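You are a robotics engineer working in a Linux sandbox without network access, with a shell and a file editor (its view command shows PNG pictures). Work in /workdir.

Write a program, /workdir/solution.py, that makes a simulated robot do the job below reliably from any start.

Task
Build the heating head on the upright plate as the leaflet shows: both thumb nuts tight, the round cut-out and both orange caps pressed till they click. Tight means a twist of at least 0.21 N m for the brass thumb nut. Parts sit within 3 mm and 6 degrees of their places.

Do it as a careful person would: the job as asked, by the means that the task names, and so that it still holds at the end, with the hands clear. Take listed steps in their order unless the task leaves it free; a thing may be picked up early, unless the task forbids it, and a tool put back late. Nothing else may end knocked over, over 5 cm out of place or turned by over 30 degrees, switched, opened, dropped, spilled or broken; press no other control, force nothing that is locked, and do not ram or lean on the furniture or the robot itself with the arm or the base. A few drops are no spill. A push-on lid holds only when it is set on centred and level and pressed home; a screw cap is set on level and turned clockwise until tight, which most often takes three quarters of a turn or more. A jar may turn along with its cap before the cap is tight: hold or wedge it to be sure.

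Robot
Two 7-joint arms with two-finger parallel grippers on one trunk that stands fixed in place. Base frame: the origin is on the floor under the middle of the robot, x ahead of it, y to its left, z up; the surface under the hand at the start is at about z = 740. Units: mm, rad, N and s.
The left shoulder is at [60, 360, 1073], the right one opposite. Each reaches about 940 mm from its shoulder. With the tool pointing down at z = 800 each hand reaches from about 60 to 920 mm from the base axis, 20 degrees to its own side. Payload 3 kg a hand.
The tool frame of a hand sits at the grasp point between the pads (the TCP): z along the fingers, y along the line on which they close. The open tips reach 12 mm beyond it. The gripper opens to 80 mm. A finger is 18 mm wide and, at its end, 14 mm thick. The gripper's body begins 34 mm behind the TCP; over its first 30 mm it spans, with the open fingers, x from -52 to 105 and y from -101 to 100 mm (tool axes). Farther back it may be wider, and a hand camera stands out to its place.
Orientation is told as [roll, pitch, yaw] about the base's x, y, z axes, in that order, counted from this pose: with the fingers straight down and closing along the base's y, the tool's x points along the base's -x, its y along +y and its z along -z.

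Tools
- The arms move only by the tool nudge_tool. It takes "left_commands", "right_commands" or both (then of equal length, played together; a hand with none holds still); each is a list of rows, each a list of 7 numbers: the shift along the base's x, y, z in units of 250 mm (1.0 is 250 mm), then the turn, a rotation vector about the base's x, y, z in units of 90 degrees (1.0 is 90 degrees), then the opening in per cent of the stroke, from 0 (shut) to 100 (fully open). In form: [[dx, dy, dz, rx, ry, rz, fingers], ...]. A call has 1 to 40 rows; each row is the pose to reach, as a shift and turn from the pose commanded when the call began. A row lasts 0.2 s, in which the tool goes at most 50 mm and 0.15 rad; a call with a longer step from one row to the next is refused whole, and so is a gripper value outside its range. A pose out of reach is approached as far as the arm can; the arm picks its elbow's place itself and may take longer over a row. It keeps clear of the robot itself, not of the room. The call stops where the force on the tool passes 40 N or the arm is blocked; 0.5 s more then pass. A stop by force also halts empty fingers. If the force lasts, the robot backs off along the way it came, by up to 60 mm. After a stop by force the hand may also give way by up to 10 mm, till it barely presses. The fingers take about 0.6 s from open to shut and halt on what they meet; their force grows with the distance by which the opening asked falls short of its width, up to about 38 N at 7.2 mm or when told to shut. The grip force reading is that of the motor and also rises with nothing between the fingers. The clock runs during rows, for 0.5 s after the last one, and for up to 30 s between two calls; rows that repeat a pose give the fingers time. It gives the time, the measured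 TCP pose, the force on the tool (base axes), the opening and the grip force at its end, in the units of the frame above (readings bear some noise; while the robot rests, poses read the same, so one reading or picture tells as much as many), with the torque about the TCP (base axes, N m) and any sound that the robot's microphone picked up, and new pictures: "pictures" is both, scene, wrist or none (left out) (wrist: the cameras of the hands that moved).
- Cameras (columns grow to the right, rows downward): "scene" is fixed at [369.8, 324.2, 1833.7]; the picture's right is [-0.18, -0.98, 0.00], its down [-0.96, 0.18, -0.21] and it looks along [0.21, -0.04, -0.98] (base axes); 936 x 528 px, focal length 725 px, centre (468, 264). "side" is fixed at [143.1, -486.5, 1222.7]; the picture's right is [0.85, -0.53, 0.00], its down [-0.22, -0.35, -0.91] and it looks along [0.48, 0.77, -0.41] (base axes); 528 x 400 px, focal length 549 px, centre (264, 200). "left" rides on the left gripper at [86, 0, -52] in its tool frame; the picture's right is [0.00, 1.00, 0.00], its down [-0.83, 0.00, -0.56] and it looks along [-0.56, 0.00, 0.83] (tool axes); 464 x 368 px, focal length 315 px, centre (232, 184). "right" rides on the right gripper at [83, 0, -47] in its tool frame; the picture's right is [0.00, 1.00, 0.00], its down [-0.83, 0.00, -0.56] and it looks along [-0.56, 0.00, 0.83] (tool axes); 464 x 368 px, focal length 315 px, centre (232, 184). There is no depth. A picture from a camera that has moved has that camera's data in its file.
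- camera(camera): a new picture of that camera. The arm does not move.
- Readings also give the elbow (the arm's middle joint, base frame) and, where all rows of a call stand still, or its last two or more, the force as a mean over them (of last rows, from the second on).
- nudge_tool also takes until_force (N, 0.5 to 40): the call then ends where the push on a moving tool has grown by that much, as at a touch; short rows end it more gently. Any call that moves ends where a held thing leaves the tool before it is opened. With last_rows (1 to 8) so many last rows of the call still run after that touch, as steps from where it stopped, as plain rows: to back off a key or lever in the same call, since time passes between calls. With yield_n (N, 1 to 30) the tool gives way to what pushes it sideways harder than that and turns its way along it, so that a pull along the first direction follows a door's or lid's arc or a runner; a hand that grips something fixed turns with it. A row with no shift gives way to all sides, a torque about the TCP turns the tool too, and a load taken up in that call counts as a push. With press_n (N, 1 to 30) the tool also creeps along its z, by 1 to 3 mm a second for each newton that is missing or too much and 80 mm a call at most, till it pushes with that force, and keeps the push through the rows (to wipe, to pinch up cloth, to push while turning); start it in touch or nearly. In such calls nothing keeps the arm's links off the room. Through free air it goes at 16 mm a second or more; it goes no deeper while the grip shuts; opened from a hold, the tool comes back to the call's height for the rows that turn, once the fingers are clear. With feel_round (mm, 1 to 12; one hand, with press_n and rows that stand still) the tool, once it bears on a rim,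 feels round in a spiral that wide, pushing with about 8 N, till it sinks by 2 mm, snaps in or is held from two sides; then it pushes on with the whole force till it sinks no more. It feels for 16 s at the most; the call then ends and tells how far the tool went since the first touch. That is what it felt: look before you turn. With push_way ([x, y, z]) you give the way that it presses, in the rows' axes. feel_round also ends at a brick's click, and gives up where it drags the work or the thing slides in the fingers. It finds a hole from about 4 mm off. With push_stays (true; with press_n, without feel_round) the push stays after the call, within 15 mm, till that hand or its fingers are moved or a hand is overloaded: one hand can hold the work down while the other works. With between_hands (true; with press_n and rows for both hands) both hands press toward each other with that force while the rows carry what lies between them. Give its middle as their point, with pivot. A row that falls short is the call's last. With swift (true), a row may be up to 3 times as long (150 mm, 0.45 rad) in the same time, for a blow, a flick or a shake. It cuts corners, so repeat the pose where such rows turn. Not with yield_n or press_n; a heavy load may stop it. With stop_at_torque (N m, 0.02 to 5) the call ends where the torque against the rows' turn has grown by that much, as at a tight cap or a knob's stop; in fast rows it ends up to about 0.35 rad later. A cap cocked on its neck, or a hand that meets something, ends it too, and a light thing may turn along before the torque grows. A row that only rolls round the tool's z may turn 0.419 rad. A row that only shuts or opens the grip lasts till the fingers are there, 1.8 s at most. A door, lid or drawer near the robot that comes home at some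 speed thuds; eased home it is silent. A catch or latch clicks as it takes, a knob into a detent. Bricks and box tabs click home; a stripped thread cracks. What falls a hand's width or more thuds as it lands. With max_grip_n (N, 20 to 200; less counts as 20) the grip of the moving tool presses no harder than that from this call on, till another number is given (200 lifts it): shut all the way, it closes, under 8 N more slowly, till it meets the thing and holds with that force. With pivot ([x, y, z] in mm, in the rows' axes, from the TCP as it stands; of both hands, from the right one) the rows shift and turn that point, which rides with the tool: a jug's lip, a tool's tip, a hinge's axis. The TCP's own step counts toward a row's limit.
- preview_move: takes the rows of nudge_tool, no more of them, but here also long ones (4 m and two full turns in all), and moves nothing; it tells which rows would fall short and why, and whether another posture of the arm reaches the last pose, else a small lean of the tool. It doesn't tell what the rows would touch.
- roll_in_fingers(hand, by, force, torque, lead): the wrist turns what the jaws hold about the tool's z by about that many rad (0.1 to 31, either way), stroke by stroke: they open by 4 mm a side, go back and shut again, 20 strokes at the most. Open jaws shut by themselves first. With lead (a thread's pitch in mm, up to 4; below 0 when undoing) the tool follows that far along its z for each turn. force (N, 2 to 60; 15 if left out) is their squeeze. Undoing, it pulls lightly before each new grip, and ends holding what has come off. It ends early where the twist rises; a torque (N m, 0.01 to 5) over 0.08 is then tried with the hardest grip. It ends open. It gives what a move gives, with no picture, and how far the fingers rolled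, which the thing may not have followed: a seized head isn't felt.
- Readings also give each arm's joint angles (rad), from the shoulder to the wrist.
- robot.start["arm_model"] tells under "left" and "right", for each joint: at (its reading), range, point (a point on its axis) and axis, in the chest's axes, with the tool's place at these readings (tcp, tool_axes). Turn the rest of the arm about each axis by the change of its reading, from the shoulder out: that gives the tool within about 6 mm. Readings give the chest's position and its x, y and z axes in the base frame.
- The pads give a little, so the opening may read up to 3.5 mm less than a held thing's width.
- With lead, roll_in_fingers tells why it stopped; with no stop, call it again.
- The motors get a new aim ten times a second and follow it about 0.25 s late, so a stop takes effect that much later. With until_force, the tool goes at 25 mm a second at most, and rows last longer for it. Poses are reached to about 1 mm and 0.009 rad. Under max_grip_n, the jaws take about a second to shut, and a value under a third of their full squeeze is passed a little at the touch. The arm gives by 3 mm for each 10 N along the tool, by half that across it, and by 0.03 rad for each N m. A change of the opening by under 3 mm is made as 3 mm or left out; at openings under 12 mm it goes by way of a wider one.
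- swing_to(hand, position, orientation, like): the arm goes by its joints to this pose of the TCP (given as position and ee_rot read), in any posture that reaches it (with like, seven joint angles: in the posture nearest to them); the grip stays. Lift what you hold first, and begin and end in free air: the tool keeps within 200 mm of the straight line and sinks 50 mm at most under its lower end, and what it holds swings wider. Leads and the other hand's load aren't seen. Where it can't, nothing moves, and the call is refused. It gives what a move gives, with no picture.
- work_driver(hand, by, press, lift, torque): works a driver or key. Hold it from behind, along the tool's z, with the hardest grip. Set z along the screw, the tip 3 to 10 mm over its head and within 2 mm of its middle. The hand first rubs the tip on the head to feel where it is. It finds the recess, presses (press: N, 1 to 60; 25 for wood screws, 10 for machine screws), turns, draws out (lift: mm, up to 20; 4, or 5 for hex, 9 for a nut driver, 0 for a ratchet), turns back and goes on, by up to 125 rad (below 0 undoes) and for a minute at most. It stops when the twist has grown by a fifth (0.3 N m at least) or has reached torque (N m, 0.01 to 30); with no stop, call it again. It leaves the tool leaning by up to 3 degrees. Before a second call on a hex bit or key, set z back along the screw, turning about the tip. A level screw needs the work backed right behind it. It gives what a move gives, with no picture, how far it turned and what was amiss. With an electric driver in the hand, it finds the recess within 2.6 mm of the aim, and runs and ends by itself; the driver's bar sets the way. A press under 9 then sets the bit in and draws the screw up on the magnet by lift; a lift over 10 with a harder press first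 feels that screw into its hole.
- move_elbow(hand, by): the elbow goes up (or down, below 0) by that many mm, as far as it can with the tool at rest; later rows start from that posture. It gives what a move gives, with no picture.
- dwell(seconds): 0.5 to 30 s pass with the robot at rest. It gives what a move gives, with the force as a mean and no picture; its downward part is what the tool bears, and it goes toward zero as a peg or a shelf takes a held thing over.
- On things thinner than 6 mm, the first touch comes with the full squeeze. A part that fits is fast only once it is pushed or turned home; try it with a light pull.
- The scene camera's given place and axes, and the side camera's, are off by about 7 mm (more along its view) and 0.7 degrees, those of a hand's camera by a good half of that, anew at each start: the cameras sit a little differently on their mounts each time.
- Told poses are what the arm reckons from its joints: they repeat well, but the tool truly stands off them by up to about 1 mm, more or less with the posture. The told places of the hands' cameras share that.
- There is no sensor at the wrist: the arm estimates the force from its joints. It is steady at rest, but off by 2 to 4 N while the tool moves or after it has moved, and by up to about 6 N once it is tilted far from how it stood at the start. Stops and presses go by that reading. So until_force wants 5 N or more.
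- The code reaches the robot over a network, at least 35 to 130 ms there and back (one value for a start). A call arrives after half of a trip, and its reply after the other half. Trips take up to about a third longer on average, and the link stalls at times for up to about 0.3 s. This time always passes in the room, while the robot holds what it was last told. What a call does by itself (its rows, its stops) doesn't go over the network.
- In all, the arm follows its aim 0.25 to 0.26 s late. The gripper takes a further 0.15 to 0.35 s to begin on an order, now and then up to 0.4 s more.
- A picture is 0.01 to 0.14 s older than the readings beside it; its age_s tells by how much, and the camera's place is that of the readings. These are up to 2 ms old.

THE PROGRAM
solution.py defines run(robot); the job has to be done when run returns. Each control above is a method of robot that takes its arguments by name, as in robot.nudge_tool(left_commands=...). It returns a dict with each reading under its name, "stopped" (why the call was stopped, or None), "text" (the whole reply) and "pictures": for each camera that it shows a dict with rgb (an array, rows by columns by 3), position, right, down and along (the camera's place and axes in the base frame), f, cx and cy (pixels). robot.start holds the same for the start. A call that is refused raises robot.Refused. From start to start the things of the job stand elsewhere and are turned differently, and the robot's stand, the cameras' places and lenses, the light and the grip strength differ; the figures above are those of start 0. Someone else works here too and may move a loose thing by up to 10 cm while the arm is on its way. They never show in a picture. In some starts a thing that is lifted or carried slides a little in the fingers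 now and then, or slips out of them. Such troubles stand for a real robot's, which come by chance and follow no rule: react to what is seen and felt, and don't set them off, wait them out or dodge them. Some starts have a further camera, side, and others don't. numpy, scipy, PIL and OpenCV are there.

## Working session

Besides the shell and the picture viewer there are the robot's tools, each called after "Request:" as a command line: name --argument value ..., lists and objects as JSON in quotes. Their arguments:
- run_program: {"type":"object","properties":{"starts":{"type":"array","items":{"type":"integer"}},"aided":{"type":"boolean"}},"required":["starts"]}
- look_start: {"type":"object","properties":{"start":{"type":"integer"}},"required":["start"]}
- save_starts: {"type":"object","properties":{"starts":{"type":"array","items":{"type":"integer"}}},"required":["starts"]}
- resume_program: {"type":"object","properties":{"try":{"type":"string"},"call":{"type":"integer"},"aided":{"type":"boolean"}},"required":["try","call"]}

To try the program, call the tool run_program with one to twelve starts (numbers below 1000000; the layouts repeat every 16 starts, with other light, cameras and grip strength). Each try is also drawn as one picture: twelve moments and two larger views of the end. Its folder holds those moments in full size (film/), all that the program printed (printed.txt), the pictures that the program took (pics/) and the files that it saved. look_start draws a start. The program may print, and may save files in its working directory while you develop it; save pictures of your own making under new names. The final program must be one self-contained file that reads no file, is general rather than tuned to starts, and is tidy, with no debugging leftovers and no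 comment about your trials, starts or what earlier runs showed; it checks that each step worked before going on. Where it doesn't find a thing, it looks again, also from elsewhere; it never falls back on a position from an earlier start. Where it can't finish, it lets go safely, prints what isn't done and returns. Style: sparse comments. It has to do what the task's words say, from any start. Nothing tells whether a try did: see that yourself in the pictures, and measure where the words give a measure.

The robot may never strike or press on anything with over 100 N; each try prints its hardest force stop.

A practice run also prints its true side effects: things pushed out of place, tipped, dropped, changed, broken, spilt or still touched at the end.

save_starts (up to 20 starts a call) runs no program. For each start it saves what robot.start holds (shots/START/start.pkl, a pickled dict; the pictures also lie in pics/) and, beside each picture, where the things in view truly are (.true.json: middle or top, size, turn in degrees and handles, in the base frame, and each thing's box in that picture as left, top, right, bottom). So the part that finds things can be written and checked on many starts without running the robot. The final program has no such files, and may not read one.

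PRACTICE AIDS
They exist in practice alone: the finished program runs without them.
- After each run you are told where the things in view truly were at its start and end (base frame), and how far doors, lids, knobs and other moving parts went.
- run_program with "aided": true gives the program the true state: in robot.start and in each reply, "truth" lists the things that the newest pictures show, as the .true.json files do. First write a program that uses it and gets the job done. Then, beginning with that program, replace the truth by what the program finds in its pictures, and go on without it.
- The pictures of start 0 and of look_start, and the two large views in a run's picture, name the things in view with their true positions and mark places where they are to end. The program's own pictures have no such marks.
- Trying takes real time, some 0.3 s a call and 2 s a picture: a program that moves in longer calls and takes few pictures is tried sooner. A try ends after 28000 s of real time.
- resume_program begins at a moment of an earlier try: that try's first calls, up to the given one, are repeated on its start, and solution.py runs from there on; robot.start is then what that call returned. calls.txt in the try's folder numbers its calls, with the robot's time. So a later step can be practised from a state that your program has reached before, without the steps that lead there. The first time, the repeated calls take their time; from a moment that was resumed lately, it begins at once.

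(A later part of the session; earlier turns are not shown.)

```bash
cd /workdir; cat src/d_plan.py
```

```text
# ---------------------------------------------------------------- free space

CORNER, CELLS = np.array([150, -400]), np.array([950, 1500])
WORKTOP = np.array([(290, -200), (900, 950)])
PITCH_RANGE, SWIVELS, WALL = (-31 * DEG, 46 * DEG), (0.0, -0.45, 0.45, -0.9, 0.9), 1025.0


def on_worktop(points, margin):
    return ((points[..., :2] > WORKTOP[0] + margin) & (points[..., :2] < WORKTOP[1] - margin)).all(-1)


def surface(low, high, spacing):
    """Points over the faces of a box."""
    ticks = [np.linspace(a, b, int(np.ceil((b - a) / spacing)) + 1) for a, b in zip(low, high)]
    grid = np.stack(np.meshgrid(*ticks), -1).reshape(-1, 3)
    return grid[((grid == low) | (grid == high)).any(1)]


def finger_points(width, slack):
    """What the fingers sweep as they shut on a thing of that width, from `slack` further out."""
    inner, outer = width / 2, width / 2 + slack
    one = [surface((-9, inner, -6), (9, outer + 14, TIP), 3)]
    one += [surface((-10.5, inner + 0.3 * back, -back), (10.5, outer + min(26, 11 + 0.6 * back), -back), 4)
            for back in range(10, 36, 4)]
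    return np.vstack([np.vstack(one), np.vstack(one) * (1, -1, 1)])


BODY = np.vstack([surface((-18, -101, -50), (18, 101, -34), 7), surface((-24, -101, -92), (24, 101, -56), 9),
                  surface((-53, -19, -80), (-24, 19, -42), 8), surface((24, -9, -72), (88, 9, -54), 8),
                  apply(pose((86, 0, -52)) @ turn(Y, -34 * DEG), surface((-12, -13, -23), (12, 13, 2), 7))])
WRIST = np.vstack([loop(circle(radius, 36), -back) for back, radius in ((96, 34), (106, 45), (125, 45), (150, 47),
                                                                         (175, 50), (205, 54))])
BOWL = np.array([(np.cos(2.4 * i) * np.sin(a), np.sin(2.4 * i) * np.sin(a), -np.cos(a))
                 for i, a in enumerate(np.arccos(np.linspace(1, 0, 45)))])


def link_points(kinematics, joints):
    """The underside of the links above the hand, as a chain of balls."""
    tools, axes, points = kinematics.forward(joints)
    along, forearm, hinge, wrist = tools[:, :3, 2], axes[:, 4], axes[:, 5], points[:, 5]
    neck = tools[:, :3, 3] - 207 * along
    balls = [((neck + wrist) / 2, 50), (wrist + 10 * hinge, 51), (wrist - 35 * hinge, 53), (wrist - 80 * hinge, 53),
             (wrist - 75 * hinge + 60 * forearm, 48)]
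    balls += [(wrist + back * forearm - 35 * hinge, 68) for back in (130, 190, 250)]
    return np.hstack([centre[:, None] + radius * BOWL for centre, radius in balls])


class Terrain:
    """The height of all that stands about. A hand that is clear of it is also clear further up."""

    def __init__(self, things, clutter=TABLE):
        points = np.vstack([np.zeros((0, 3, 3)), *[thing.mesh.triangles for thing in things]])
        depth = 1e4 / (points[..., 2:] - 600)
        _, near = rasterize(np.dstack([(points[..., 1::-1] - CORNER[::-1]) * depth, depth]), 1, (0, 0), CELLS[::-1])
        clutter = np.broadcast_to(np.float32(clutter), CELLS // 5).repeat(5, 0).repeat(5, 1)
        self.maps = {0: np.maximum(np.float32(600 + 1e4 * near), clutter)}

    def heights(self, points, margin=0):
        if margin not in self.maps:
            disc = np.hypot(*np.indices((2 * margin + 1,) * 2) - margin) < margin + 0.4
            self.maps[margin] = cv2.dilate(self.maps[0], disc.astype(np.uint8))
        cells = (points[..., :2] - CORNER + 0.5).astype(int).clip(0, CELLS - 1)
        return self.maps[margin][cells[..., 0], cells[..., 1]]

    def sink(self, points, margin):
        return (self.heights(points, margin) - points[..., 2]).max(-1)

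    def lift(self, tools, points, margin):
        """How far each tool pose has to rise for these points of it to be clear."""
        return np.concatenate([self.sink(points @ some[:, :3, :3].transpose(0, 2, 1) + some[:, None, :3, 3], margin)
                               for some in np.array_split(tools, 1 + len(tools) // 80)])

    def hand_lift(self, tools, width, slack, margin, headroom=1.0):
        return np.maximum(self.lift(tools, finger_points(width, slack), margin) + headroom,
                          self.lift(tools, np.vstack([BODY, WRIST]), margin + 3) + margin + 1)

    def arm_lift(self, kinematics, joints, margin):
        return self.sink(link_points(kinematics, joints), margin) + 0.6 * margin


def raised(tools, lifts):
    result = np.array(tools)
    result[..., 2, 3] += lifts
    return result


def past_wall(tools, kinematics, joints):
    """How far the hand or the links reach beyond the line that they must keep from the side wall."""
    hand = tools[:, 1, :3] @ BODY.T + tools[:, 1, 3:]
    return np.maximum(hand.max(1), link_points(kinematics, joints)[..., 1].max(1)) - WALL


def strain(tools, terrain, kinematics, swivel):
    """What tool poses cost by bringing the arm near its limits or its links near things."""
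    joints, room = kinematics.solve(tools, swivel)
    beyond = past_wall(tools, kinematics, joints)
    costs = (10 * (0.35 - room).clip(0) + (0.25 * terrain.arm_lift(kinematics, joints, 28)).clip(0, 4)
             + 0.05 * (beyond + 40).clip(0) + 2 * np.abs(swivel))
    return np.where((room < 0.08) | (terrain.arm_lift(kinematics, joints, 14) > 0) | (beyond > 0), np.inf, costs)


def least_strain(tools, terrain, kinematics, enough):
    """The same with the best swivel for each pose; none is tried where it cannot get the cost under `enough`."""
    costs = strain(tools, terrain, kinematics, 0.0)
    hard = np.flatnonzero((costs > 1) & (enough > 1))
    hard = hard[kinematics.solve(tools[hard])[1] > 0.03] if len(hard) else hard
    if len(hard):
        others = strain(tools[hard].repeat(4, 0), terrain, kinematics, np.tile(SWIVELS[1:], len(hard)))
        costs[hard] = np.minimum(costs[hard], others.reshape(-1, 4).min(1))
    return costs


def first_fit(tools, costs, terrain, kinematics, limit=np.inf):
    """The least cost under the limit, the arm's strain included, and the number of the tool pose that has it."""
    best, order = (limit, None), np.argsort(costs)[:np.isfinite(costs).sum()]
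    for first in range(0, min(len(order), 1500), 60):
        batch = order[first:first + 60]
        if costs[batch[0]] >= best[0]:
            break
        total = costs[batch] + least_strain(tools[batch], terrain, kinematics, best[0] - costs[batch])
        if total.min() < best[0]:
            best = total.min(), batch[total.argmin()]
    return best


def tool_grid(yaws, pitches, rolls=(0,), *extras):
    """Tool poses at the origin for all combinations of these angles in degrees, and those combinations."""
    yaw, pitch, roll, *extras = (a.ravel() for a in np.meshgrid(yaws, pitches, rolls, *extras))
    angles = np.array([yaw, roll, pitch]) * DEG
    tools = np.tile(np.eye(4), (len(yaw), 1, 1))
    tools[:, :3, :3] = Rotation.from_euler("ZXY", angles.T).as_matrix() @ DOWN[:3, :3]
    return tools, angles[0], angles[2], angles[1], *extras


def plan_view(target, distance, terrain, lowest, kinematics, mount, start, earlier):
    """A tool pose that shows a point from about that far, and from another side than the earlier eyes did."""
    tools, _, _, _, far = tool_grid(np.arange(0, 360, 20), (-10, 5, 20, 35), (0,), (1, 1.25, 1.55, 1.9, 2.4))
    back = tools[:, :3, :3] @ mount[:3, :3] @ unit((0, 0.1, -1))
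    tools[:, :3, 3] = target + back * distance * far[:, None] - tools[:, :3, :3] @ mount[:3, 3]
    sight = target + back[:, None] * np.arange(12, distance, 5)[:, None]
    turned = np.arccos(((tools[:, :3, :3] * start[:3, :3]).sum((1, 2)) / 2 - 0.5).clip(-1, 1))
    costs = 4 * (far - 1) + 0.4 * turned + 2 * (0.85 - back[:, 2]).clip(0)
    costs += 3.0 * (terrain.sink(sight, 0) > 0) + 3.0 * (terrain.sink(sight, 9) > 0)
    for eye in earlier:
        costs += 5 * np.exp((back @ unit(eye - target) - 1) / 0.1)
    costs[(terrain.hand_lift(tools, 40, 20, 9, 12) > 0) | (tools[:, 2, 3] < lowest + TIP)] = np.inf
    _, index = first_fit(tools, costs, terrain, kinematics)
    return None if index is None else tools[index]


def plan_route(start, joints, end, terrain, lowest, kinematics, opening, load):
    """Waypoints that rise and cross over to a pose; they turn the wrist the way it can go."""
    path = kinematics.forward(np.linspace(joints, kinematics.solve(end)[0][0], 25))[0]
    path[:, :3, 3] += np.linspace(start[:3, 3] - path[0, :3, 3], end[:3, 3] - path[-1, :3, 3], len(path))
    postures = kinematics.solve(path, joints[2])[0]
    path[:, 1, 3] -= past_wall(path, kinematics, postures).clip(0)
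    path[0], path[-1] = start, end
    steps = np.array([gap(a, b) for a, b in zip(path, path[1:])]).sum(0)
    margin = 3 if gap(start, raised(end, start[2, 3] - end[2, 3]))[0] < 10 and steps[1] < 0.1 else 12
    dense = np.array([blend(a, b, share) for a, b in zip(path, path[1:]) for share in (0, 0.33, 0.67)])
    points = np.vstack([finger_points(opening, 0)[::3], BODY, WRIST, load])
    lifts = np.maximum(terrain.lift(dense, points, margin) + margin,
                       terrain.arm_lift(kinematics, postures, 14 if margin == 3 else 45).repeat(3)[:-3])
    if margin > 3:
        lifts = np.maximum(lifts, lowest - (dense[:, 2, :3] @ points.T + dense[:, 2, 3:]).min(1))
    count = int(np.clip(max(steps[0] / 36, steps[1] / 0.12) + 2, 2, len(path)))
    chosen = np.linspace(0, len(dense) - 1, count).round().astype(int)
    heights = ndimage.maximum_filter1d(dense[:, 2, 3] + lifts, 2 * chosen[1] + 5)[chosen]
    heights[[0, -1]] = np.maximum(heights[[0, -1]], (start[2, 3], end[2, 3]))
    heights = np.minimum(np.maximum.accumulate(heights), np.maximum.accumulate(heights[::-1])[::-1])
    return [raised(tool, height - tool[2, 3]) for tool, height in zip([*dense[chosen[:-1]], end], heights)]


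# ---------------------------------------------------------------- grasps

@dataclass
class Hold:
    """How a part is held: all in its own frame."""
    width: float
    zone: tuple
    tips: float
    across: np.ndarray = None
    centre: tuple = (0, 0)
    slides: tuple = (0, -3, 3, -6, 6)
    lean: float = 11 * DEG


LONG = {"across": X, "slides": (0, -10, 10, -22, 22, -35, 35, -46, 46, -56, 56)}
HOLDS = {
    "element": Hold(42, (66, 118), 102, Y, slides=(0,), lean=42 * DEG),
    "link": Hold(13, (22, 36.5), 28, lean=21 * DEG), "sensor": Hold(13, (30, 42), 32, lean=21 * DEG),
    "bead": Hold(15, (0.7, 12.3), 3), "spacer": Hold(16, (0.7, 17.3), 6),
    "shield": Hold(53, (0, 12), 1.5, **LONG), "pad": Hold(44, (0, 10), 1.5, **LONG),
    "flange": Hold(50, (0, 10), 1.5, **LONG),
    "tag": Hold(15.5, (1, 9), 1.5, Y, (-28.5, 0), (0, -3, 3, 6, 9, 12, 14)),
    "washer": Hold(16, (0, 1.8), -1, slides=(0, -3, 3)),
    "nut": Hold(28, (5.7, 14.3), 7, lean=5 * DEG), "cutout": Hold(16, (0.8, 16), 8),
    "bush": Hold(15, (8, 18.3), 9.5), "cap": Hold(13, (0, 14), 3),
}
STUBBY = ("bead", "spacer", "nut", "cutout", "bush", "cap")
CLEARANCES = ((5.0, 3, 0.0), (3.5, 2, 1.0), (2.0, 1, 3.0))
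TOPPLES, TWO_STAGES = 20 * DEG, 11.0


@dataclass
class Grasp:
    """A firm grasp squares the part up in the jaws; any other only serves to move it."""
    tool: np.ndarray
    opening: float
    cost: float
    firm: bool = True


def overhang(tools):
    """How far the pads reach below the TCP."""
    return 9 * np.abs(tools[..., 2, 0]) - TIP * tools[..., 2, 2]


def righting_pitch(name, in_hand):
    """The hand's pitch at which a part that is held like this stands upright."""
    axis = in_hand[..., :3, 2]
    if name in EITHER_WAY_UP:
        axis = axis * np.where(axis[..., 2:] > 0, -1, 1)
    return np.arctan2(axis[..., 0], -axis[..., 2])


def grasp_candidates(thing, firm):
    """Tool poses round a part, the line that each one grips, and what it costs by its awkwardness alone."""
    hold, axis = HOLDS[thing.name], thing.pose[:3, 2]
    across = np.cross(Z, axis) if hold.across is None else thing.pose[:3, :3] @ hold.across
    any_skew = not firm and thing.name in STUBBY
    yaws = heading(across) / DEG + (np.arange(0, 360, 10) if any_skew or hold.across is None and abs(axis[2]) > 0.98
                                    else np.add.outer((-90, 90), (0, -8, 8)).ravel())
    rolls = (0, -7, 7, -14, 14) if firm else (0, -12, 12, -22, 22)
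    tools, yaw, pitch, roll, slide = tool_grid(yaws, (0, -10, 10, -20, 20, -30, 30, 40, 50), rolls, hold.slides)
    closing = tools[:, :3, 1]
    skew = np.arcsin(np.abs(closing @ axis).clip(0, 1)) if hold.across is None else np.arccos(
        np.abs(closing @ across).clip(0, 1))
    low, high = hold.zone
    line = apply(thing.pose, [(*hold.centre, z) for z in np.linspace(max(low, high - 18), high, 15)])
    way = np.column_stack([np.cos(yaw), np.sin(yaw), 0 * yaw]) if hold.across is None else np.cross(axis, across)
    sideways = way * slide[:, None]
    tips = apply(thing.pose, (*hold.centre, hold.tips))[2] if axis[2] > 0.9 else line[:, 2].min() - 5
    tools[:, :3, 3] = line.mean(0) + sideways - (TIP - 2 if thing.name == "washer" else 3) * tools[:, :3, 2]
    tools[:, 2, 3] = tips + overhang(tools)
    lines = line + sideways[:, None] * (hold.across is not None)
    costs = 1.5 * np.abs(pitch) + 3 * np.abs(roll) + np.abs(slide) * (0.06 if hold.across is X else 0.25)
    costs += 14 * skew if firm else TWO_STAGES + 1 + 5 * np.minimum(skew, np.pi / 2 - skew)
    costs += 3 * (np.abs(slide) > 25) + 8 * (not firm and axis[2] < -0.5 and thing.name not in EITHER_WAY_UP)
    keep = skew < (np.inf if any_skew else (16 if firm else 40) * DEG)
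    return tools[keep], lines[keep], costs[keep]


def regrasp_costs(thing, tools):
    """What it costs that a part cannot go straight to its place from these grasps."""
    hold = HOLDS[thing.name]
    in_hand = inverse(tools) @ thing.pose
    pitch = righting_pitch(thing.name, in_hand)
    rest = pitch.clip(*PITCH_RANGE)
    up = np.column_stack([np.sin(rest), 0 * rest, -np.cos(rest)])
    foot = in_hand[:, :3, :3] @ (*hold.centre, 0) + in_hand[:, :3, 3]
    fall = (foot * up).sum(1) + 9 * np.abs(up[:, 0]) - TIP * up[:, 2] + 1
    fall, tilt = fall.clip(0) * (thing.name not in EITHER_WAY_UP), np.abs(pitch - rest)
    stays_over = (np.abs(pitch) > 100 * DEG) * 3 * tilt
    costs = np.where(tilt < TOPPLES, 3 + 12 * tilt + 0.6 * fall, TWO_STAGES + stays_over * (thing.pose[2, 2] < -0.5))
    return (np.abs(pitch) > hold.lean) * costs


def plan_grasp(thing, terrain, kinematics, limit=np.inf):
    """The best way to take a part from a terrain that leaves it out; None if none costs less than the limit."""
    hold, best = HOLDS[thing.name], None
    length, headroom = min(hold.zone[1] - hold.zone[0], 18), -0.5 if thing.name == "washer" else 1.0
    for firm in (True, False):
        tools, lines, costs = grasp_candidates(thing, firm)
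        width = hold.width if firm else np.hypot(hold.width, np.ptp(thing.shape.corners[:, 2]) * (thing.name in STUBBY))
        for tool in thing.shunned:
            costs += 3 * (np.abs(tools[:, :3, 1] @ tool[:3, 1]) > 0.93) + (tools[:, :3, 0] @ tool[:3, 0] > 0.98)
        batches = np.array_split(np.argsort(costs), 1 + len(costs) // 300)
        for batch, (slack, margin, penalty) in itertools.product(batches, CLEARANCES):
            if not len(batch) or costs[batch[0]] + penalty >= limit:
                continue
            sparse = np.vstack([finger_points(width, slack)[::5], BODY[::11]])
            lifts = terrain.lift(tools[batch], sparse, margin) + headroom
            near = batch[lifts < (16 if thing.pose[2, 2] < 0.9 else hold.zone[1] - hold.tips)]
            if not len(near):
                continue
            poses = raised(tools[near], terrain.hand_lift(tools[near], width, slack, margin, headroom).clip(0))
            local = (lines[near] - poses[:, None, :3, 3]) @ poses[:, :3, :3]
            share = ((np.abs(local[..., 0]) < 8) & (local[..., 2] > -6)
                     & (local[..., 2] < TIP + 2 * (not firm))).mean(1)
            total = costs[near] + penalty + firm * regrasp_costs(thing, poses)
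            total += 5 * (1 - share * length / min(0.85 * length, 9)).clip(0)
            total[share * length < min(0.7 * length, 3.5)] = np.inf
            limit, index = first_fit(poses, total, terrain, kinematics, limit)
            if index is not None:
                best = Grasp(poses[index], min(width + 2 * slack, FULL_OPENING), limit, firm)
    return best


def squared_up(name, in_hand):
    """Where the shutting jaws bring a part that stood like this between them."""
    hold = HOLDS[name]
    middle = apply(in_hand, (*hold.centre, np.mean(hold.zone)))
    way = in_hand[:3, :3] @ (Z if hold.across is None else hold.across)
    aligned = unit(way * (1, 0, 1)) if hold.across is None else Y * np.sign(way[1])
    swing = spin(unit(np.cross(way, aligned)) * angle_between(way, aligned))
    return pose(middle * (1, 0, 1), swing) @ pose(-middle) @ in_hand


def plan_release(part, goals, terrain, kinematics, most, costs=0.0):
    """The best tool pose that brings a held part to one of these poses, or at most `most` above it."""
    tools, width, best, limit = np.asarray(goals) @ inverse(part.pose), part.gripped, None, np.inf
    for slack, margin, penalty in ((5.0, 4, 0.0), (4.0, 2, 0.5), (2.5, 1, 1.5)):
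        lifts = terrain.hand_lift(tools, width, slack, margin, 0.3)
        total, lifts = np.where(lifts <= most, costs + penalty + 0.15 * lifts.clip(0), np.inf), lifts.clip(0)
        limit, index = first_fit(raised(tools, lifts), total, terrain, kinematics, limit)
        if index is not None:
            best = Grasp(raised(tools[index], lifts[index]), width + 2 * slack, limit)
    return best


def open_spots(terrain, near, radius, shoulder):
    """Bare places on the table that the hand gets at from all sides, and what each costs."""
    heights = terrain.maps[0][::5, ::5]
    places = np.moveaxis(np.indices(heights.shape), 0, -1) * 5.0 + CORNER
    room = [5 * ndimage.distance_transform_edt(heights < TABLE + above) for above in (2, 25, 60)]
    costs = (0.15 * (radius + 35 - room[0]).clip(0) + 0.03 * (100 - room[1]).clip(0) + 0.03 * (160 - room[2]).clip(0)
             + 0.02 * (np.abs(np.linalg.norm(places - shoulder[:2], axis=-1) - 470) - 70).clip(0)
             + 0.003 * np.linalg.norm(places - near[:2], axis=-1))
    costs[(room[0] < radius + 8) | ~on_worktop(places, 90)] = np.inf
    for _ in range(4):
        best = np.unravel_index(costs.argmin(), costs.shape)
        yield places[best], costs[best]
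        costs[np.linalg.norm(places - places[best], axis=-1) < 50] = np.inf


def plan_set_down(part, tool, terrain, kinematics):
    """How to put a held part on a bare place: upright if the hand can tilt that far, else turned by a quarter."""
    pitch, upright = np.arcsin(tool[2, 0]), righting_pitch(part.name, part.pose)
    nearest = np.clip(upright, *np.multiply(PITCH_RANGE, 1.8 if HOLDS[part.name].across is X else 1))
    if part.firm and (abs(upright - nearest) < TOPPLES or abs(wrap(upright - pitch)) > 120 * DEG):
        pitch = nearest
    else:
        tool = pose(tool[:3, 3]) @ turn(Z, np.pi / 2) @ pose(rotation=tool[:3, :3])
    goals, costs = [], []
    for spot, cost in open_spots(terrain, tool[:3, 3], part.shape.radius, kinematics.points[0]):
        for yaw in np.arange(0, 360, 15) * DEG:
            goal = Thing(part.name, tool_pose((0, 0, 0), yaw, pitch) @ part.pose)
            goals.append(shift(*spot - goal.centre[:2], TABLE - goal.mesh.triangles[..., 2].min()) @ goal.pose)
            costs.append(cost + 0.3 * gap(tool, tool_pose(tool[:3, 3], yaw, pitch))[1])
    return plan_release(part, goals, terrain, kinematics, 25, np.array(costs))


def free_slides(part, terrain):
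    """Shifts by which a part can slide without meeting anything, the shortest first."""
    points = part.mesh.triangles.reshape(-1, 3)
    for distance, angle in itertools.product((25, 60, 100, 150, 200), np.arange(0, 360, 15) * DEG):
        path = np.outer(np.linspace(0, distance, 2 + distance // 6), (np.cos(angle), np.sin(angle), 0))
        if (terrain.heights(points[::3] + path[1:, None], 4 * (distance > 25)).max() < points[:, 2].min() + 2
                and on_worktop(part.centre + path[-1], 30)):
            yield path[-1]


def plan_drag(part, terrain, kinematics):
    """Tool poses along which the shut fingers can slide a part to where it can be grasped, or None."""
    offsets = (0, -55, 55) if HOLDS[part.name].across is X else (0,)
    tools, _, pitch, roll, offset = tool_grid(np.arange(0, 360, 15), np.arange(-28, 50, 7), (0, -10, 10), offsets)
    spots = part.centre + np.outer(offset, part.pose[:3, 1])
    tools[:, :3, 3] = spots - TIP * tools[:, :3, 2]
    tools[:, 2, 3] = Terrain([part]).heights(spots, 8) + overhang(tools)
    costs = np.where(terrain.hand_lift(tools, 0, 0, 2, 0) > 0, np.inf, 3 * np.abs(pitch) + 5 * np.abs(roll))
    chosen = np.argsort(costs)[:300].repeat(len(SWIVELS))
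    swivels = np.resize(SWIVELS, len(chosen))
    totals = costs[chosen] + strain(tools[chosen], terrain, kinematics, swivels)
    chosen, swivels = (array[np.argsort(totals)[:50]] for array in (chosen, swivels))
    best, limit = None, 30 if np.isfinite(totals).any() else 0
    for slide in free_slides(part, terrain):
        moved = Thing(part.name, pose(slide) @ part.pose)
        grasp = plan_grasp(moved, terrain, kinematics, min(limit - totals.min() - 0.01 * norm(slide), 16))
        if not grasp:
            continue
        paths = np.array([pose(step) @ tools[chosen] for step in np.linspace(0, slide, 2 + int(norm(slide) / 25))])
        worst = np.max([np.where(terrain.hand_lift(poses, 0, 0, 2, 0) > 0, np.inf,
                                 strain(poses, terrain, kinematics, swivels)) for poses in paths], 0)
        pushing = 0.02 * (2 * np.abs(offset) - offset * (unit(slide) @ part.pose[:3, 1]))
        total = (costs + pushing)[chosen] + worst + 0.01 * norm(slide) + grasp.cost
        if total.min() < limit:
            best, limit = paths[:, total.argmin()], total.min() - 1
    return best
```

```bash
cd /workdir; cat src/c_sight.py src/b_arm.py
```

```text
# ---------------------------------------------------------------- pictures

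LAYERS = {"stem": (9, 12, 24), "e1": (9, 24, 24), "dn2": (1, 96, 32), "e2": (9, 32, 32), "dn3": (1, 128, 40),
          "e3": (9, 40, 40), "dn4": (1, 160, 40), "e4": (9, 40, 40), "f4": (9, 40, 40), "up3": (1, 40, 40),
          "d3": (9, 40, 40), "up2": (1, 40, 32), "d2": (9, 32, 32), "up1": (1, 32, 24), "d1": (9, 24, 32),
          "head": (1, 32, 25)}
LOOK_ALIKES = (("spacer", "washer", "cutout", "bush", "rod"), ("shield", "plate"), ("pad", "wood"),
               ("nut", "tag", "sensor"), ("tube", "flange"))
KIN = np.array([[a == b or any(a in group and b in group for group in LOOK_ALIKES) for b in CLASSES]
                for a in CLASSES])


@cache
def weights():
    """Per layer: the taps as signed bytes, then their scale and the biases as floats."""
    stream, layers = io.BytesIO(lzma.decompress(base64.b85decode("".join(WEIGHTS.split())))), {}
    for name, shape in LAYERS.items():
        taps = np.frombuffer(stream.read(np.prod(shape)), np.int8).reshape(shape)
        scale, bias = np.frombuffer(stream.read(4 * shape[2]), "<f2").astype(np.float32).reshape(2, -1)
        layers[name] = taps * scale, bias
    return layers


def segment(rgb):
    """For each cell of 2 x 2 pixels, how likely each class and each kind of surface is."""
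    def layer(name, x):
        taps, bias = weights()[name]
        if len(taps) == 1:
            return x @ taps[0] + bias
        height, width, padded = *x.shape[:2], np.pad(x, ((1, 1), (1, 1), (0, 0)))
        return sum((padded[i // 3:, i % 3:][:height, :width] @ tap for i, tap in enumerate(taps)), bias)

    def residual(name, x):
        return (layer(name, x) + x).clip(0)

    def down(name, x):
        return layer(name, np.dstack([x[::2, ::2], x[::2, 1::2], x[1::2, ::2], x[1::2, 1::2]])).clip(0)

    def up(name, x):
        return layer(name, x).repeat(2, 0).repeat(2, 1)

    height, width = rgb.shape[:2]
    rgb = np.pad(rgb, ((0, -height % 16), (0, -width % 16), (0, 0)), "edge")
    colours = np.log((rgb + 30.0) / (170, 160, 145)) @ np.transpose([(1, 1, 1), (6, -6, 0), (3, 3, -6)])
    first = residual("e1", down("stem", colours.astype(np.float32)))
    second = residual("e2", down("dn2", first))
    third = residual("e3", down("dn3", second))
    x = residual("f4", residual("e4", down("dn4", third)))
    x = residual("d2", up("up2", residual("d3", up("up3", x) + third)) + second)
    scores = layer("head", layer("d1", up("up1", x) + first).clip(0))[:height // 2, :width // 2]
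    return [(softmax(part, -1) * 255 + 0.5).astype(np.uint8) for part in np.split(scores, [len(CLASSES)], -1)]


def sample(image, points):
    """The image's values at these (column, row) points; zero outside of it."""
    return ndimage.map_coordinates(image, np.moveaxis(points[..., ::-1], -1, 0), np.float32, order=1)


class Camera(Thing):
    """The hand camera in the tool frame, with the gains that give the table its usual colour."""

    def __init__(self, picture, tool):
        axes = Rotation.from_matrix(np.transpose([picture[axis] for axis in ("right", "down", "along")]))
        super().__init__("camera", inverse(tool) @ pose(picture["position"], axes.as_matrix()), True,
                         prism(rectangle(1, 1), -1, 1, "background"))
        self.gains = np.ones(3)

    def balance(self, pictures):
        self.gains = (160, 148, 127) / np.median([p["rgb"][::4, ::4] for p in pictures], (0, 1, 2)).clip(20)


class View:
    """A labelled picture of the hand camera."""

    def __init__(self, picture, tool, width, mount):
        self.classes, self.kinds = segment((picture["rgb"] * mount.gains).clip(0, 255))
        self.focal, self.centre = picture["f"] / 2, np.array([picture["cx"], picture["cy"]]) / 2 - 0.5
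        self.size = np.array(self.kinds.shape[1::-1])
        self.tool, self.width, self.mount = tool, width, mount
        self.fingers = Thing("fingers", np.eye(4), True, fingers(width))

    def camera(self, held=False):
        return self.mount.pose if held else self.tool @ self.mount.pose

    def to_camera(self, thing):
        return inverse(self.camera(thing.held)) @ thing.pose

    def project(self, points, held=False):
        """The cells that show these points, and their depths."""
        local = apply(inverse(self.camera(held)), points)
        return local[..., :2] / local[..., 2:].clip(5) * self.focal + self.centre, local[..., 2]

    def bounds(self, things, margin=0.0):
        corners = [apply(thing.pose, thing.shape.corners) for thing in things]
        cells = np.vstack([self.project(c, thing.held)[0] for c, thing in zip(corners, things)])
        return np.floor(cells.min(0) - margin).clip(0, self.size), np.ceil(cells.max(0) + margin).clip(0, self.size)


class Window:
    """The part of a view round some things (or all of it), with the other things drawn into it once."""

    def __init__(self, view, things, others, margin=10.0, detail=3):
        low, high = view.bounds(things, margin) if things else (np.zeros(2), view.size)
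        self.view, self.low, self.cells = view, low, (high - low).astype(int)
        self.scale = int(np.clip(170 / np.sqrt(self.cells.prod() + 1), 1, detail))
        self.region = np.s_[int(low[1]):int(high[1]), int(low[0]):int(high[0])]
        self.maps, self.backdrop = {}, (-1, 0, 0.0)
        if self.cells.min() > 3:
            near = [other for other in [*others, view.fingers] if other not in things and self.overlaps(other)]
            _, labels, nearness = self.draw(near)
            self.backdrop = -1, labels, nearness

    def overlaps(self, thing):
        low, high = self.view.bounds([thing])
        return (np.minimum(high, self.low + self.cells) > np.maximum(low, self.low)).all()

    def place(self, points):
        """Which of these points fall inside, the rows and columns of their cells, and their depths."""
        cells, depths = self.view.project(points)
        inside = ((cells > self.low) & (cells < self.low + self.cells - 1)).all(-1) & (depths > 20)
        column, row = np.moveaxis(((cells - self.low) * inside[..., None] + 0.5).astype(int), -1, 0)
        return inside, (row, column), depths

    def draw(self, things):
        """Per pixel: which of the things shows (-1 for none), the label and the inverse depth."""
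        size = self.cells * self.scale
        if not things:
            return np.full(size[::-1], -1), np.zeros(size[::-1], int), np.zeros(size[::-1])
        mesh = join([thing.shape.at(self.view.to_camera(thing)) for thing in things])
        centre = (self.view.centre - self.low + 0.5) * self.scale - 0.5
        index, nearness = rasterize(mesh.triangles, self.view.focal * self.scale, centre, size)
        owners = np.repeat(np.arange(len(things)), [len(thing.shape.labels) for thing in things])
        front = nearness > self.backdrop[2]
        return [np.where(front, new, old) for new, old in zip((owners[index], mesh.labels[index], nearness),
                                                              self.backdrop)]

    def likelihood(self, members, kind=None):
        """How likely each cell shows one of these classes, and that kind of surface if one is given."""
        key = members.tobytes(), kind
        if key not in self.maps:
            self.maps[key] = self.view.classes[self.region][..., members].sum(-1, np.float32) / 255
            if kind is not None:
                self.maps[key] *= self.view.kinds[self.region][..., kind] / np.float32(255)
        return self.maps[key]

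    def resemblance(self, number):
        return 0.6 * self.likelihood(np.arange(len(CLASSES)) == number) + 0.4 * self.likelihood(KIN[number])

    def outline(self, things):
        """Points on the drawn edges: their things, cells, normals, depths and the labels on either side."""
        owners, labels, nearness = (a.ravel() for a in self.draw(things))
        width, height = self.cells * self.scale
        keys, inner = owners * 100 + labels, np.zeros((height, width), bool)
        inner[3:-4, 3:-4] = True
        pairs = [np.flatnonzero((keys != np.roll(keys, -step)) & inner.ravel()) + [[0], [step]] for step in (1, width)]
        a, b = np.hstack(pairs)
        apart = np.abs(nearness[a] - nearness[b]) > (1 + 3 / (self.view.focal * self.scale * nearness[a] + 1e-9)
                                                     ) * nearness[a] * nearness[b]
        side_a, side_b = labels[a] % 3 == SIDE, labels[b] % 3 == SIDE
        first = np.where(apart | (side_a == side_b), nearness[a] > nearness[b], side_a) & (nearness[a] > 0)
        a, b = np.where(first, a, b), np.where(first, b, a)
        keep = np.flatnonzero((owners[a] >= 0) & (labels[a] != labels[b]) & (labels[a] > 2))
        keep = keep[::1 + len(keep) // (400 + 100 * len(things))]
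        a, b = a[keep], b[keep]
        around = np.array([(i, j) for i in range(-2, 3) for j in range(-2, 3)])
        inside = keys[a[:, None] + around @ (1, width)] == keys[a, None]
        outside = keys[b[:, None] + around @ (1, width)] == keys[b, None]
        pixel_a, pixel_b = np.column_stack([a % width, a // width]), np.column_stack([b % width, b // width])
        normals = (outside * 1.0 - inside) @ (around / (1 + 0.3 * (around ** 2).sum(1))[:, None]) + pixel_b - pixel_a
        normals /= np.linalg.norm(normals, axis=1, keepdims=True) + 1e-9
        cells = ((pixel_a + pixel_b) / 2 + 0.5) / self.scale - 0.5
        return owners[a], cells, normals, 1 / nearness[a], labels[a], labels[b]

    def search(self, cells, normals, inner, outer, reach):
        """How far along each normal the picture has that edge, and how plain it is there."""
        steps = np.linspace(-2 * reach, 2 * reach, 2 * int(2.5 * reach + 1) + 1)
        points = (cells[:, None] + normals[:, None] * steps[:, None]).clip(0, self.cells - 1)
        drops = np.zeros((len(cells), len(steps) - 1))
        for a, b in set(zip(inner, outer)):
            chosen, members = (inner == a) & (outer == b), KIN[a // 3]
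            if a // 3 == b // 3:
                fall, rise = (np.diff(sample(self.likelihood(members, c % 3), points[chosen])) for c in (a, b))
                drops[chosen] = np.minimum(-fall, rise)
            else:
                members = np.arange(len(CLASSES)) == a // 3 if members[b // 3] else members
                drops[chosen] = -np.diff(sample(self.likelihood(members), points[chosen]))
        places = (steps[1:] + steps[:-1]) / 2
        drops = drops.clip(0) * np.exp(-0.5 * (places / reach) ** 2)
        strength = drops.sum(1)
        return drops @ places / (strength + 1e-6), strength.clip(0, 1)

    def overlap(self, thing):
        """In cells: what is seen of the thing as drawn, what is drawn or seen, and what could be seen."""
        owners, labels, _ = self.draw([thing])
        shrink = partial(cv2.resize, dsize=self.cells, interpolation=cv2.INTER_AREA)
        common = either = 0.0
        for number in set(thing.shape.labels // 3) - {0}:
            drawn = shrink(np.float32((owners == 0) & (labels // 3 == number)))
            taken = shrink(np.float32((owners < 0) & (KIN[number][labels // 3] | (labels % 3 == MARK))))
            seen = self.resemblance(number)
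            near = cv2.dilate(drawn, np.ones((9, 9), np.uint8)) * (1 - cv2.dilate(taken, np.ones((3, 3), np.uint8)))
            shared = np.minimum(drawn, seen)
            common, either = common + shared.sum(), either + (drawn + (seen - shared) * near).sum()
        kinds = np.dstack([shrink(np.float32((owners == 0) & (labels % 3 == kind))) for kind in range(3)])
        seen = self.view.kinds[self.region] / 255 * kinds.sum(2, keepdims=True)
        shared = np.minimum(kinds, seen).sum((0, 1))
        return common, either, kinds.sum(), shared, np.maximum(kinds, seen).sum((0, 1))


def windows_on(things, views, others, **options):
    windows = [Window(view, things, others, **options) for view in views]
    return [window for window in windows if window.cells.min() > 3]


def agreement(thing, windows):
    """From 0 to 1, how well the pictures bear out a thing's pose; and how many cells of it they show."""
    if not windows:
        return 0.0, 0.0
    common, either, area, shared, kinds = (np.array(a) for a in zip(*[w.overlap(thing) for w in windows]))
    weight = 1 / np.sqrt(either + 20)
    shared, kinds = weight @ shared, weight @ kinds
    alike = (shared / (kinds + 1e-6)) @ np.sqrt(kinds) / (np.sqrt(kinds).sum() + 1e-6)
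    return float(weight @ common / (weight @ either + 1e-6) * (0.5 + 0.5 * alike)), float(area.sum())


def fit(things, windows, spreads, reaches=(3, 2, 1.5, 1.2), mount_spread=None, play=0.4):
    """Moves the things, and the camera's mount if it has a spread, till their edges match the pictures.

    A spread tells how far a pose may be off, as shifts and turns along its frame's axes;
    `play` is how far the arm may be off its readings from one view to the next.
    """
    movers = [*things, windows[0].view.mount] if windows else []
    spreads = np.vstack([np.broadcast_to(spreads, (len(things), 6)), mount_spread or [1e-6] * 6])
    stiffness, moved = 1 / spreads.ravel() ** 2, np.zeros(spreads.size)
    for reach in reaches if windows else ():
        matrix, vector = np.diag(stiffness), -stiffness * moved
        for window in windows:
            slopes, gaps = edge_equations(things, window, reach)
            whole = slopes.T @ np.column_stack([slopes, gaps])
            by_play = whole[:-3, -4:-1] @ inverse(whole[-3:, -4:-1] + np.eye(3) / play ** 2)
            whole = whole[:-3] - by_play @ whole[-3:]
            matrix, vector = matrix + whole[:, :-4], vector + whole[:, -1]
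        step = np.linalg.solve(matrix, vector).reshape(-1, 6)
        step /= (np.linalg.norm(step[:, 3:], axis=1, keepdims=True) / 0.35).clip(1)
        moved += step.ravel()
        for mover, twist in zip(movers[:len(movers) - (mount_spread is None)], step):
            mover.move(twist)


def edge_equations(things, window, reach):
    """Weighted rows that tie the edges' gaps to moves of the things, of the mount and of the whole view."""
    view = window.view
    owners, cells, normals, depths, inner, outer = window.outline(things)
    gaps, weight = window.search(cells, normals, inner, outer, reach)
    rays = np.column_stack([(cells + window.low - view.centre) / view.focal, np.ones(len(cells))])
    pulls = np.column_stack([normals, -(normals * rays[:, :2]).sum(1)]) * (view.focal / depths)[:, None]
    points, slopes = rays * depths[:, None], np.zeros((len(cells), 6 * len(things) + 9))
    for number, thing in enumerate(things):
        own, camera = owners == number, view.camera(thing.held)
        pull = pulls[own] @ camera[:3, :3].T
        slopes[own, 6 * number:6 * number + 6] = np.hstack([pull, np.cross(apply(camera, points[own]) - thing.centre,
                                                                           pull)])
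        slopes[own, -3:] = 0 if thing.held else pull
        weight[own] *= min(1 / window.scale, 60 / (own.sum() + 1))
    slopes[:, -9:-3] = -np.hstack([pulls @ view.mount.pose[:3, :3].T, np.cross(points, pulls) @ view.mount.pose[:3, :3].T])
    scale = np.sqrt(weight / (1 + (2 * gaps / reach) ** 2)) / 0.5
    return slopes * scale[:, None], gaps * scale


# ---------------------------------------------------------------- arm

DOWN = pose(rotation=np.diag([-1.0, 1.0, -1.0]))
FULL_OPENING, TIP = 80.0, 12.0


def tool_pose(position, yaw=0.0, pitch=0.0, roll=0.0):
    """With the fingers down the camera lies towards -x; a positive pitch raises it."""
    return pose(position) @ turn(Z, yaw) @ turn(Y, pitch) @ turn(X, roll) @ DOWN


def blend(start, end, share):
    between = spin(rotvec(end @ inverse(start)) * share) @ start[:3, :3]
    return pose(start[:3, 3] + (end[:3, 3] - start[:3, 3]) * share, between)


def gap(start, end):
    return norm(end[:3, 3] - start[:3, 3]), norm(rotvec(end @ inverse(start)))


class Kinematics:
    def __init__(self, model, chest):
        self.zero = np.array(model["at"])
        self.axes = np.array([unit(axis) for axis in model["axis"]]) @ chest[:3, :3].T
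        self.points = apply(chest, model["point"])
        self.tool = chest @ pose(model["tcp"], Rotation.from_matrix(np.transpose(model["tool_axes"])).as_matrix())
        self.low, self.high = np.transpose(model["range"])

    def forward(self, joints):
        """For rows of joint angles: the tool poses, and each joint's axis and a point on it."""
        frame = np.tile(np.eye(4), (len(joints), 1, 1))
        axes, points = np.empty((2, len(joints), 7, 3))
        for i, (axis, point) in enumerate(zip(self.axes, self.points)):
            axes[:, i], points[:, i] = frame[:, :3, :3] @ axis, frame[:, :3, :3] @ point + frame[:, :3, 3]
            step = np.tile(np.eye(4), (len(joints), 1, 1))
            step[:, :3, :3] = Rotation.from_rotvec(np.outer(joints[:, i] - self.zero[i], axis)).as_matrix()
            step[:, :3, 3] = point - step[:, :3, :3] @ point
            frame = frame @ step
        return frame @ self.tool, axes, points

    def solve(self, targets, swivel=0.0):
        """Postures for these tool poses, and each one's distance from trouble in rad.

        The swivel is the angle of the third joint, which swings the elbow to one side.
        """
        targets = np.reshape(targets, (-1, 4, 4))
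        offset = targets[:, :3, 3] - 200 * targets[:, :3, 2] - self.points[0]
        azimuth = np.arctan2(offset[:, 1], offset[:, 0])
        yaw = np.arctan2(-targets[:, 0, 1], targets[:, 1, 1])
        middle = (self.low[6] + self.high[6]) / 2
        joints = np.tile([0.0, 0.2, 0.0, 1.7, 0.0, 1.2, 0.0], (len(targets), 1))
        joints[:, 0], joints[:, 2], joints[:, 6] = -azimuth - swivel, swivel, wrap(yaw - azimuth - middle) + middle
        ease = np.array([1, 1, 0.02, 1, 1, 1, 1])
        for _ in range(20):
            frames, axes, points = self.forward(joints)
            turned = Rotation.from_matrix(targets[:, :3, :3] @ frames[:, :3, :3].transpose(0, 2, 1))
            error = np.hstack([(targets[:, :3, 3] - frames[:, :3, 3]) / 400, turned.as_rotvec()])
            slopes = np.dstack([np.cross(axes, frames[:, None, :3, 3] - points) / 400, axes]) * ease[:, None]
            normal = slopes.transpose(0, 2, 1) @ slopes + 1e-3 * np.eye(6)
            step = ease * (slopes @ np.linalg.solve(normal, error[..., None]))[..., 0]
            joints = np.clip(joints + step / np.abs(step / 0.5).max(1, keepdims=True).clip(1), self.low, self.high)
        room = np.minimum(joints - self.low, self.high - joints).min(1)
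        room = np.min([room, joints[:, 3] - 0.55, joints[:, 5] + 0.15], 0)
        return joints, np.where(np.abs(error).max(1) < 3e-3, room, -1.0)


class Arm:
    def __init__(self, robot, side):
        self.robot, self.side, self.reading = robot, side, robot.start
        self.opening, self.aim, self.sounds = self.width, self.pose, ""

    def read(self, name):
        return np.array(self.reading[f"{self.side}_{name}"], float)

    @property
    def pose(self):
        return pose(self.read("position"), Rotation.from_euler("xyz", self.read("ee_rot")).as_matrix()) @ DOWN

    @property
    def position(self):
        return self.read("position")

    @property
    def width(self):
        return float(self.read("width"))

    @property
    def force(self):
        return self.read("wrist_force")

    @property
    def joints(self):
        return self.read("joint angles")

    def swing(self, tool, joints):
        """Goes by the joints to a pose, in the posture nearest to these angles; tells whether it could."""
        angles = Rotation.from_matrix(tool[:3, :3] @ DOWN[:3, :3]).as_euler("xyz")
        try:
            self.reading = self.robot.swing_to(hand=self.side, position=tool[:3, 3].tolist(),
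                                               orientation=angles.tolist(), like=joints.tolist())
        except self.robot.Refused:
            return False
        self.aim = self.pose
        return not self.reading["stopped"]

    def play(self, poses, **options):
        """One call with a row for each pose; tells why it ended early, if it did."""
        percent = np.clip(100 * self.opening / FULL_OPENING, 0, 100)
        rows = [[*(p[:3, 3] - self.aim[:3, 3]) / 250, *rotvec(p @ inverse(self.aim)) / (np.pi / 2), percent]
                for p in poses]
        self.reading = self.robot.nudge_tool(**{f"{self.side}_commands": np.array(rows).tolist()}, **options)
        self.sounds += str(self.reading.get("heard", ""))
        distance, angle = gap(self.pose, poses[-1])
        stopped = self.reading["stopped"]
        if stopped or "press_n" in options or "yield_n" in options:
            self.aim = self.pose
        elif distance > 1.3 + 0.3 * norm(self.force) or angle > 0.015:
            self.aim, stopped = self.pose, "off course"
        else:
            self.aim = blend(poses[-1], self.pose, 0.2 if norm(self.force) < 3 else 0)
        return stopped

    def move(self, *waypoints, step=40.0, rest=0, **options):
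        """Straight lines through the waypoints; tells why the move ended early, if it did."""
        poses = [self.aim]
        for end in waypoints:
            start = poses[-1]
            distance, angle = gap(start, end)
            count = int(max(1, np.ceil(distance / step), np.ceil(angle / 0.13)))
            poses += [blend(start, end, (i + 1) / count) for i in range(count)]
        poses = poses[1:] + poses[-1:] * rest
        for first in range(0, len(poses), 36):
            stopped = self.play(poses[first:first + 36], **options)
            if stopped:
                return stopped
        return None

    def grip(self, opening, **options):
        self.opening = opening
        self.play([self.aim] * 2, **options)

    def roll(self, angle, lead, torque):
        """Turns what the jaws hold clockwise and opens them; tells whether it resisted with that torque."""
        self.reading = self.robot.roll_in_fingers(hand=self.side, by=angle, lead=lead, torque=float(torque), force=40)
        self.opening, self.aim = self.width, self.pose
        return "rose to the torque" in str(self.reading["stopped"])
```

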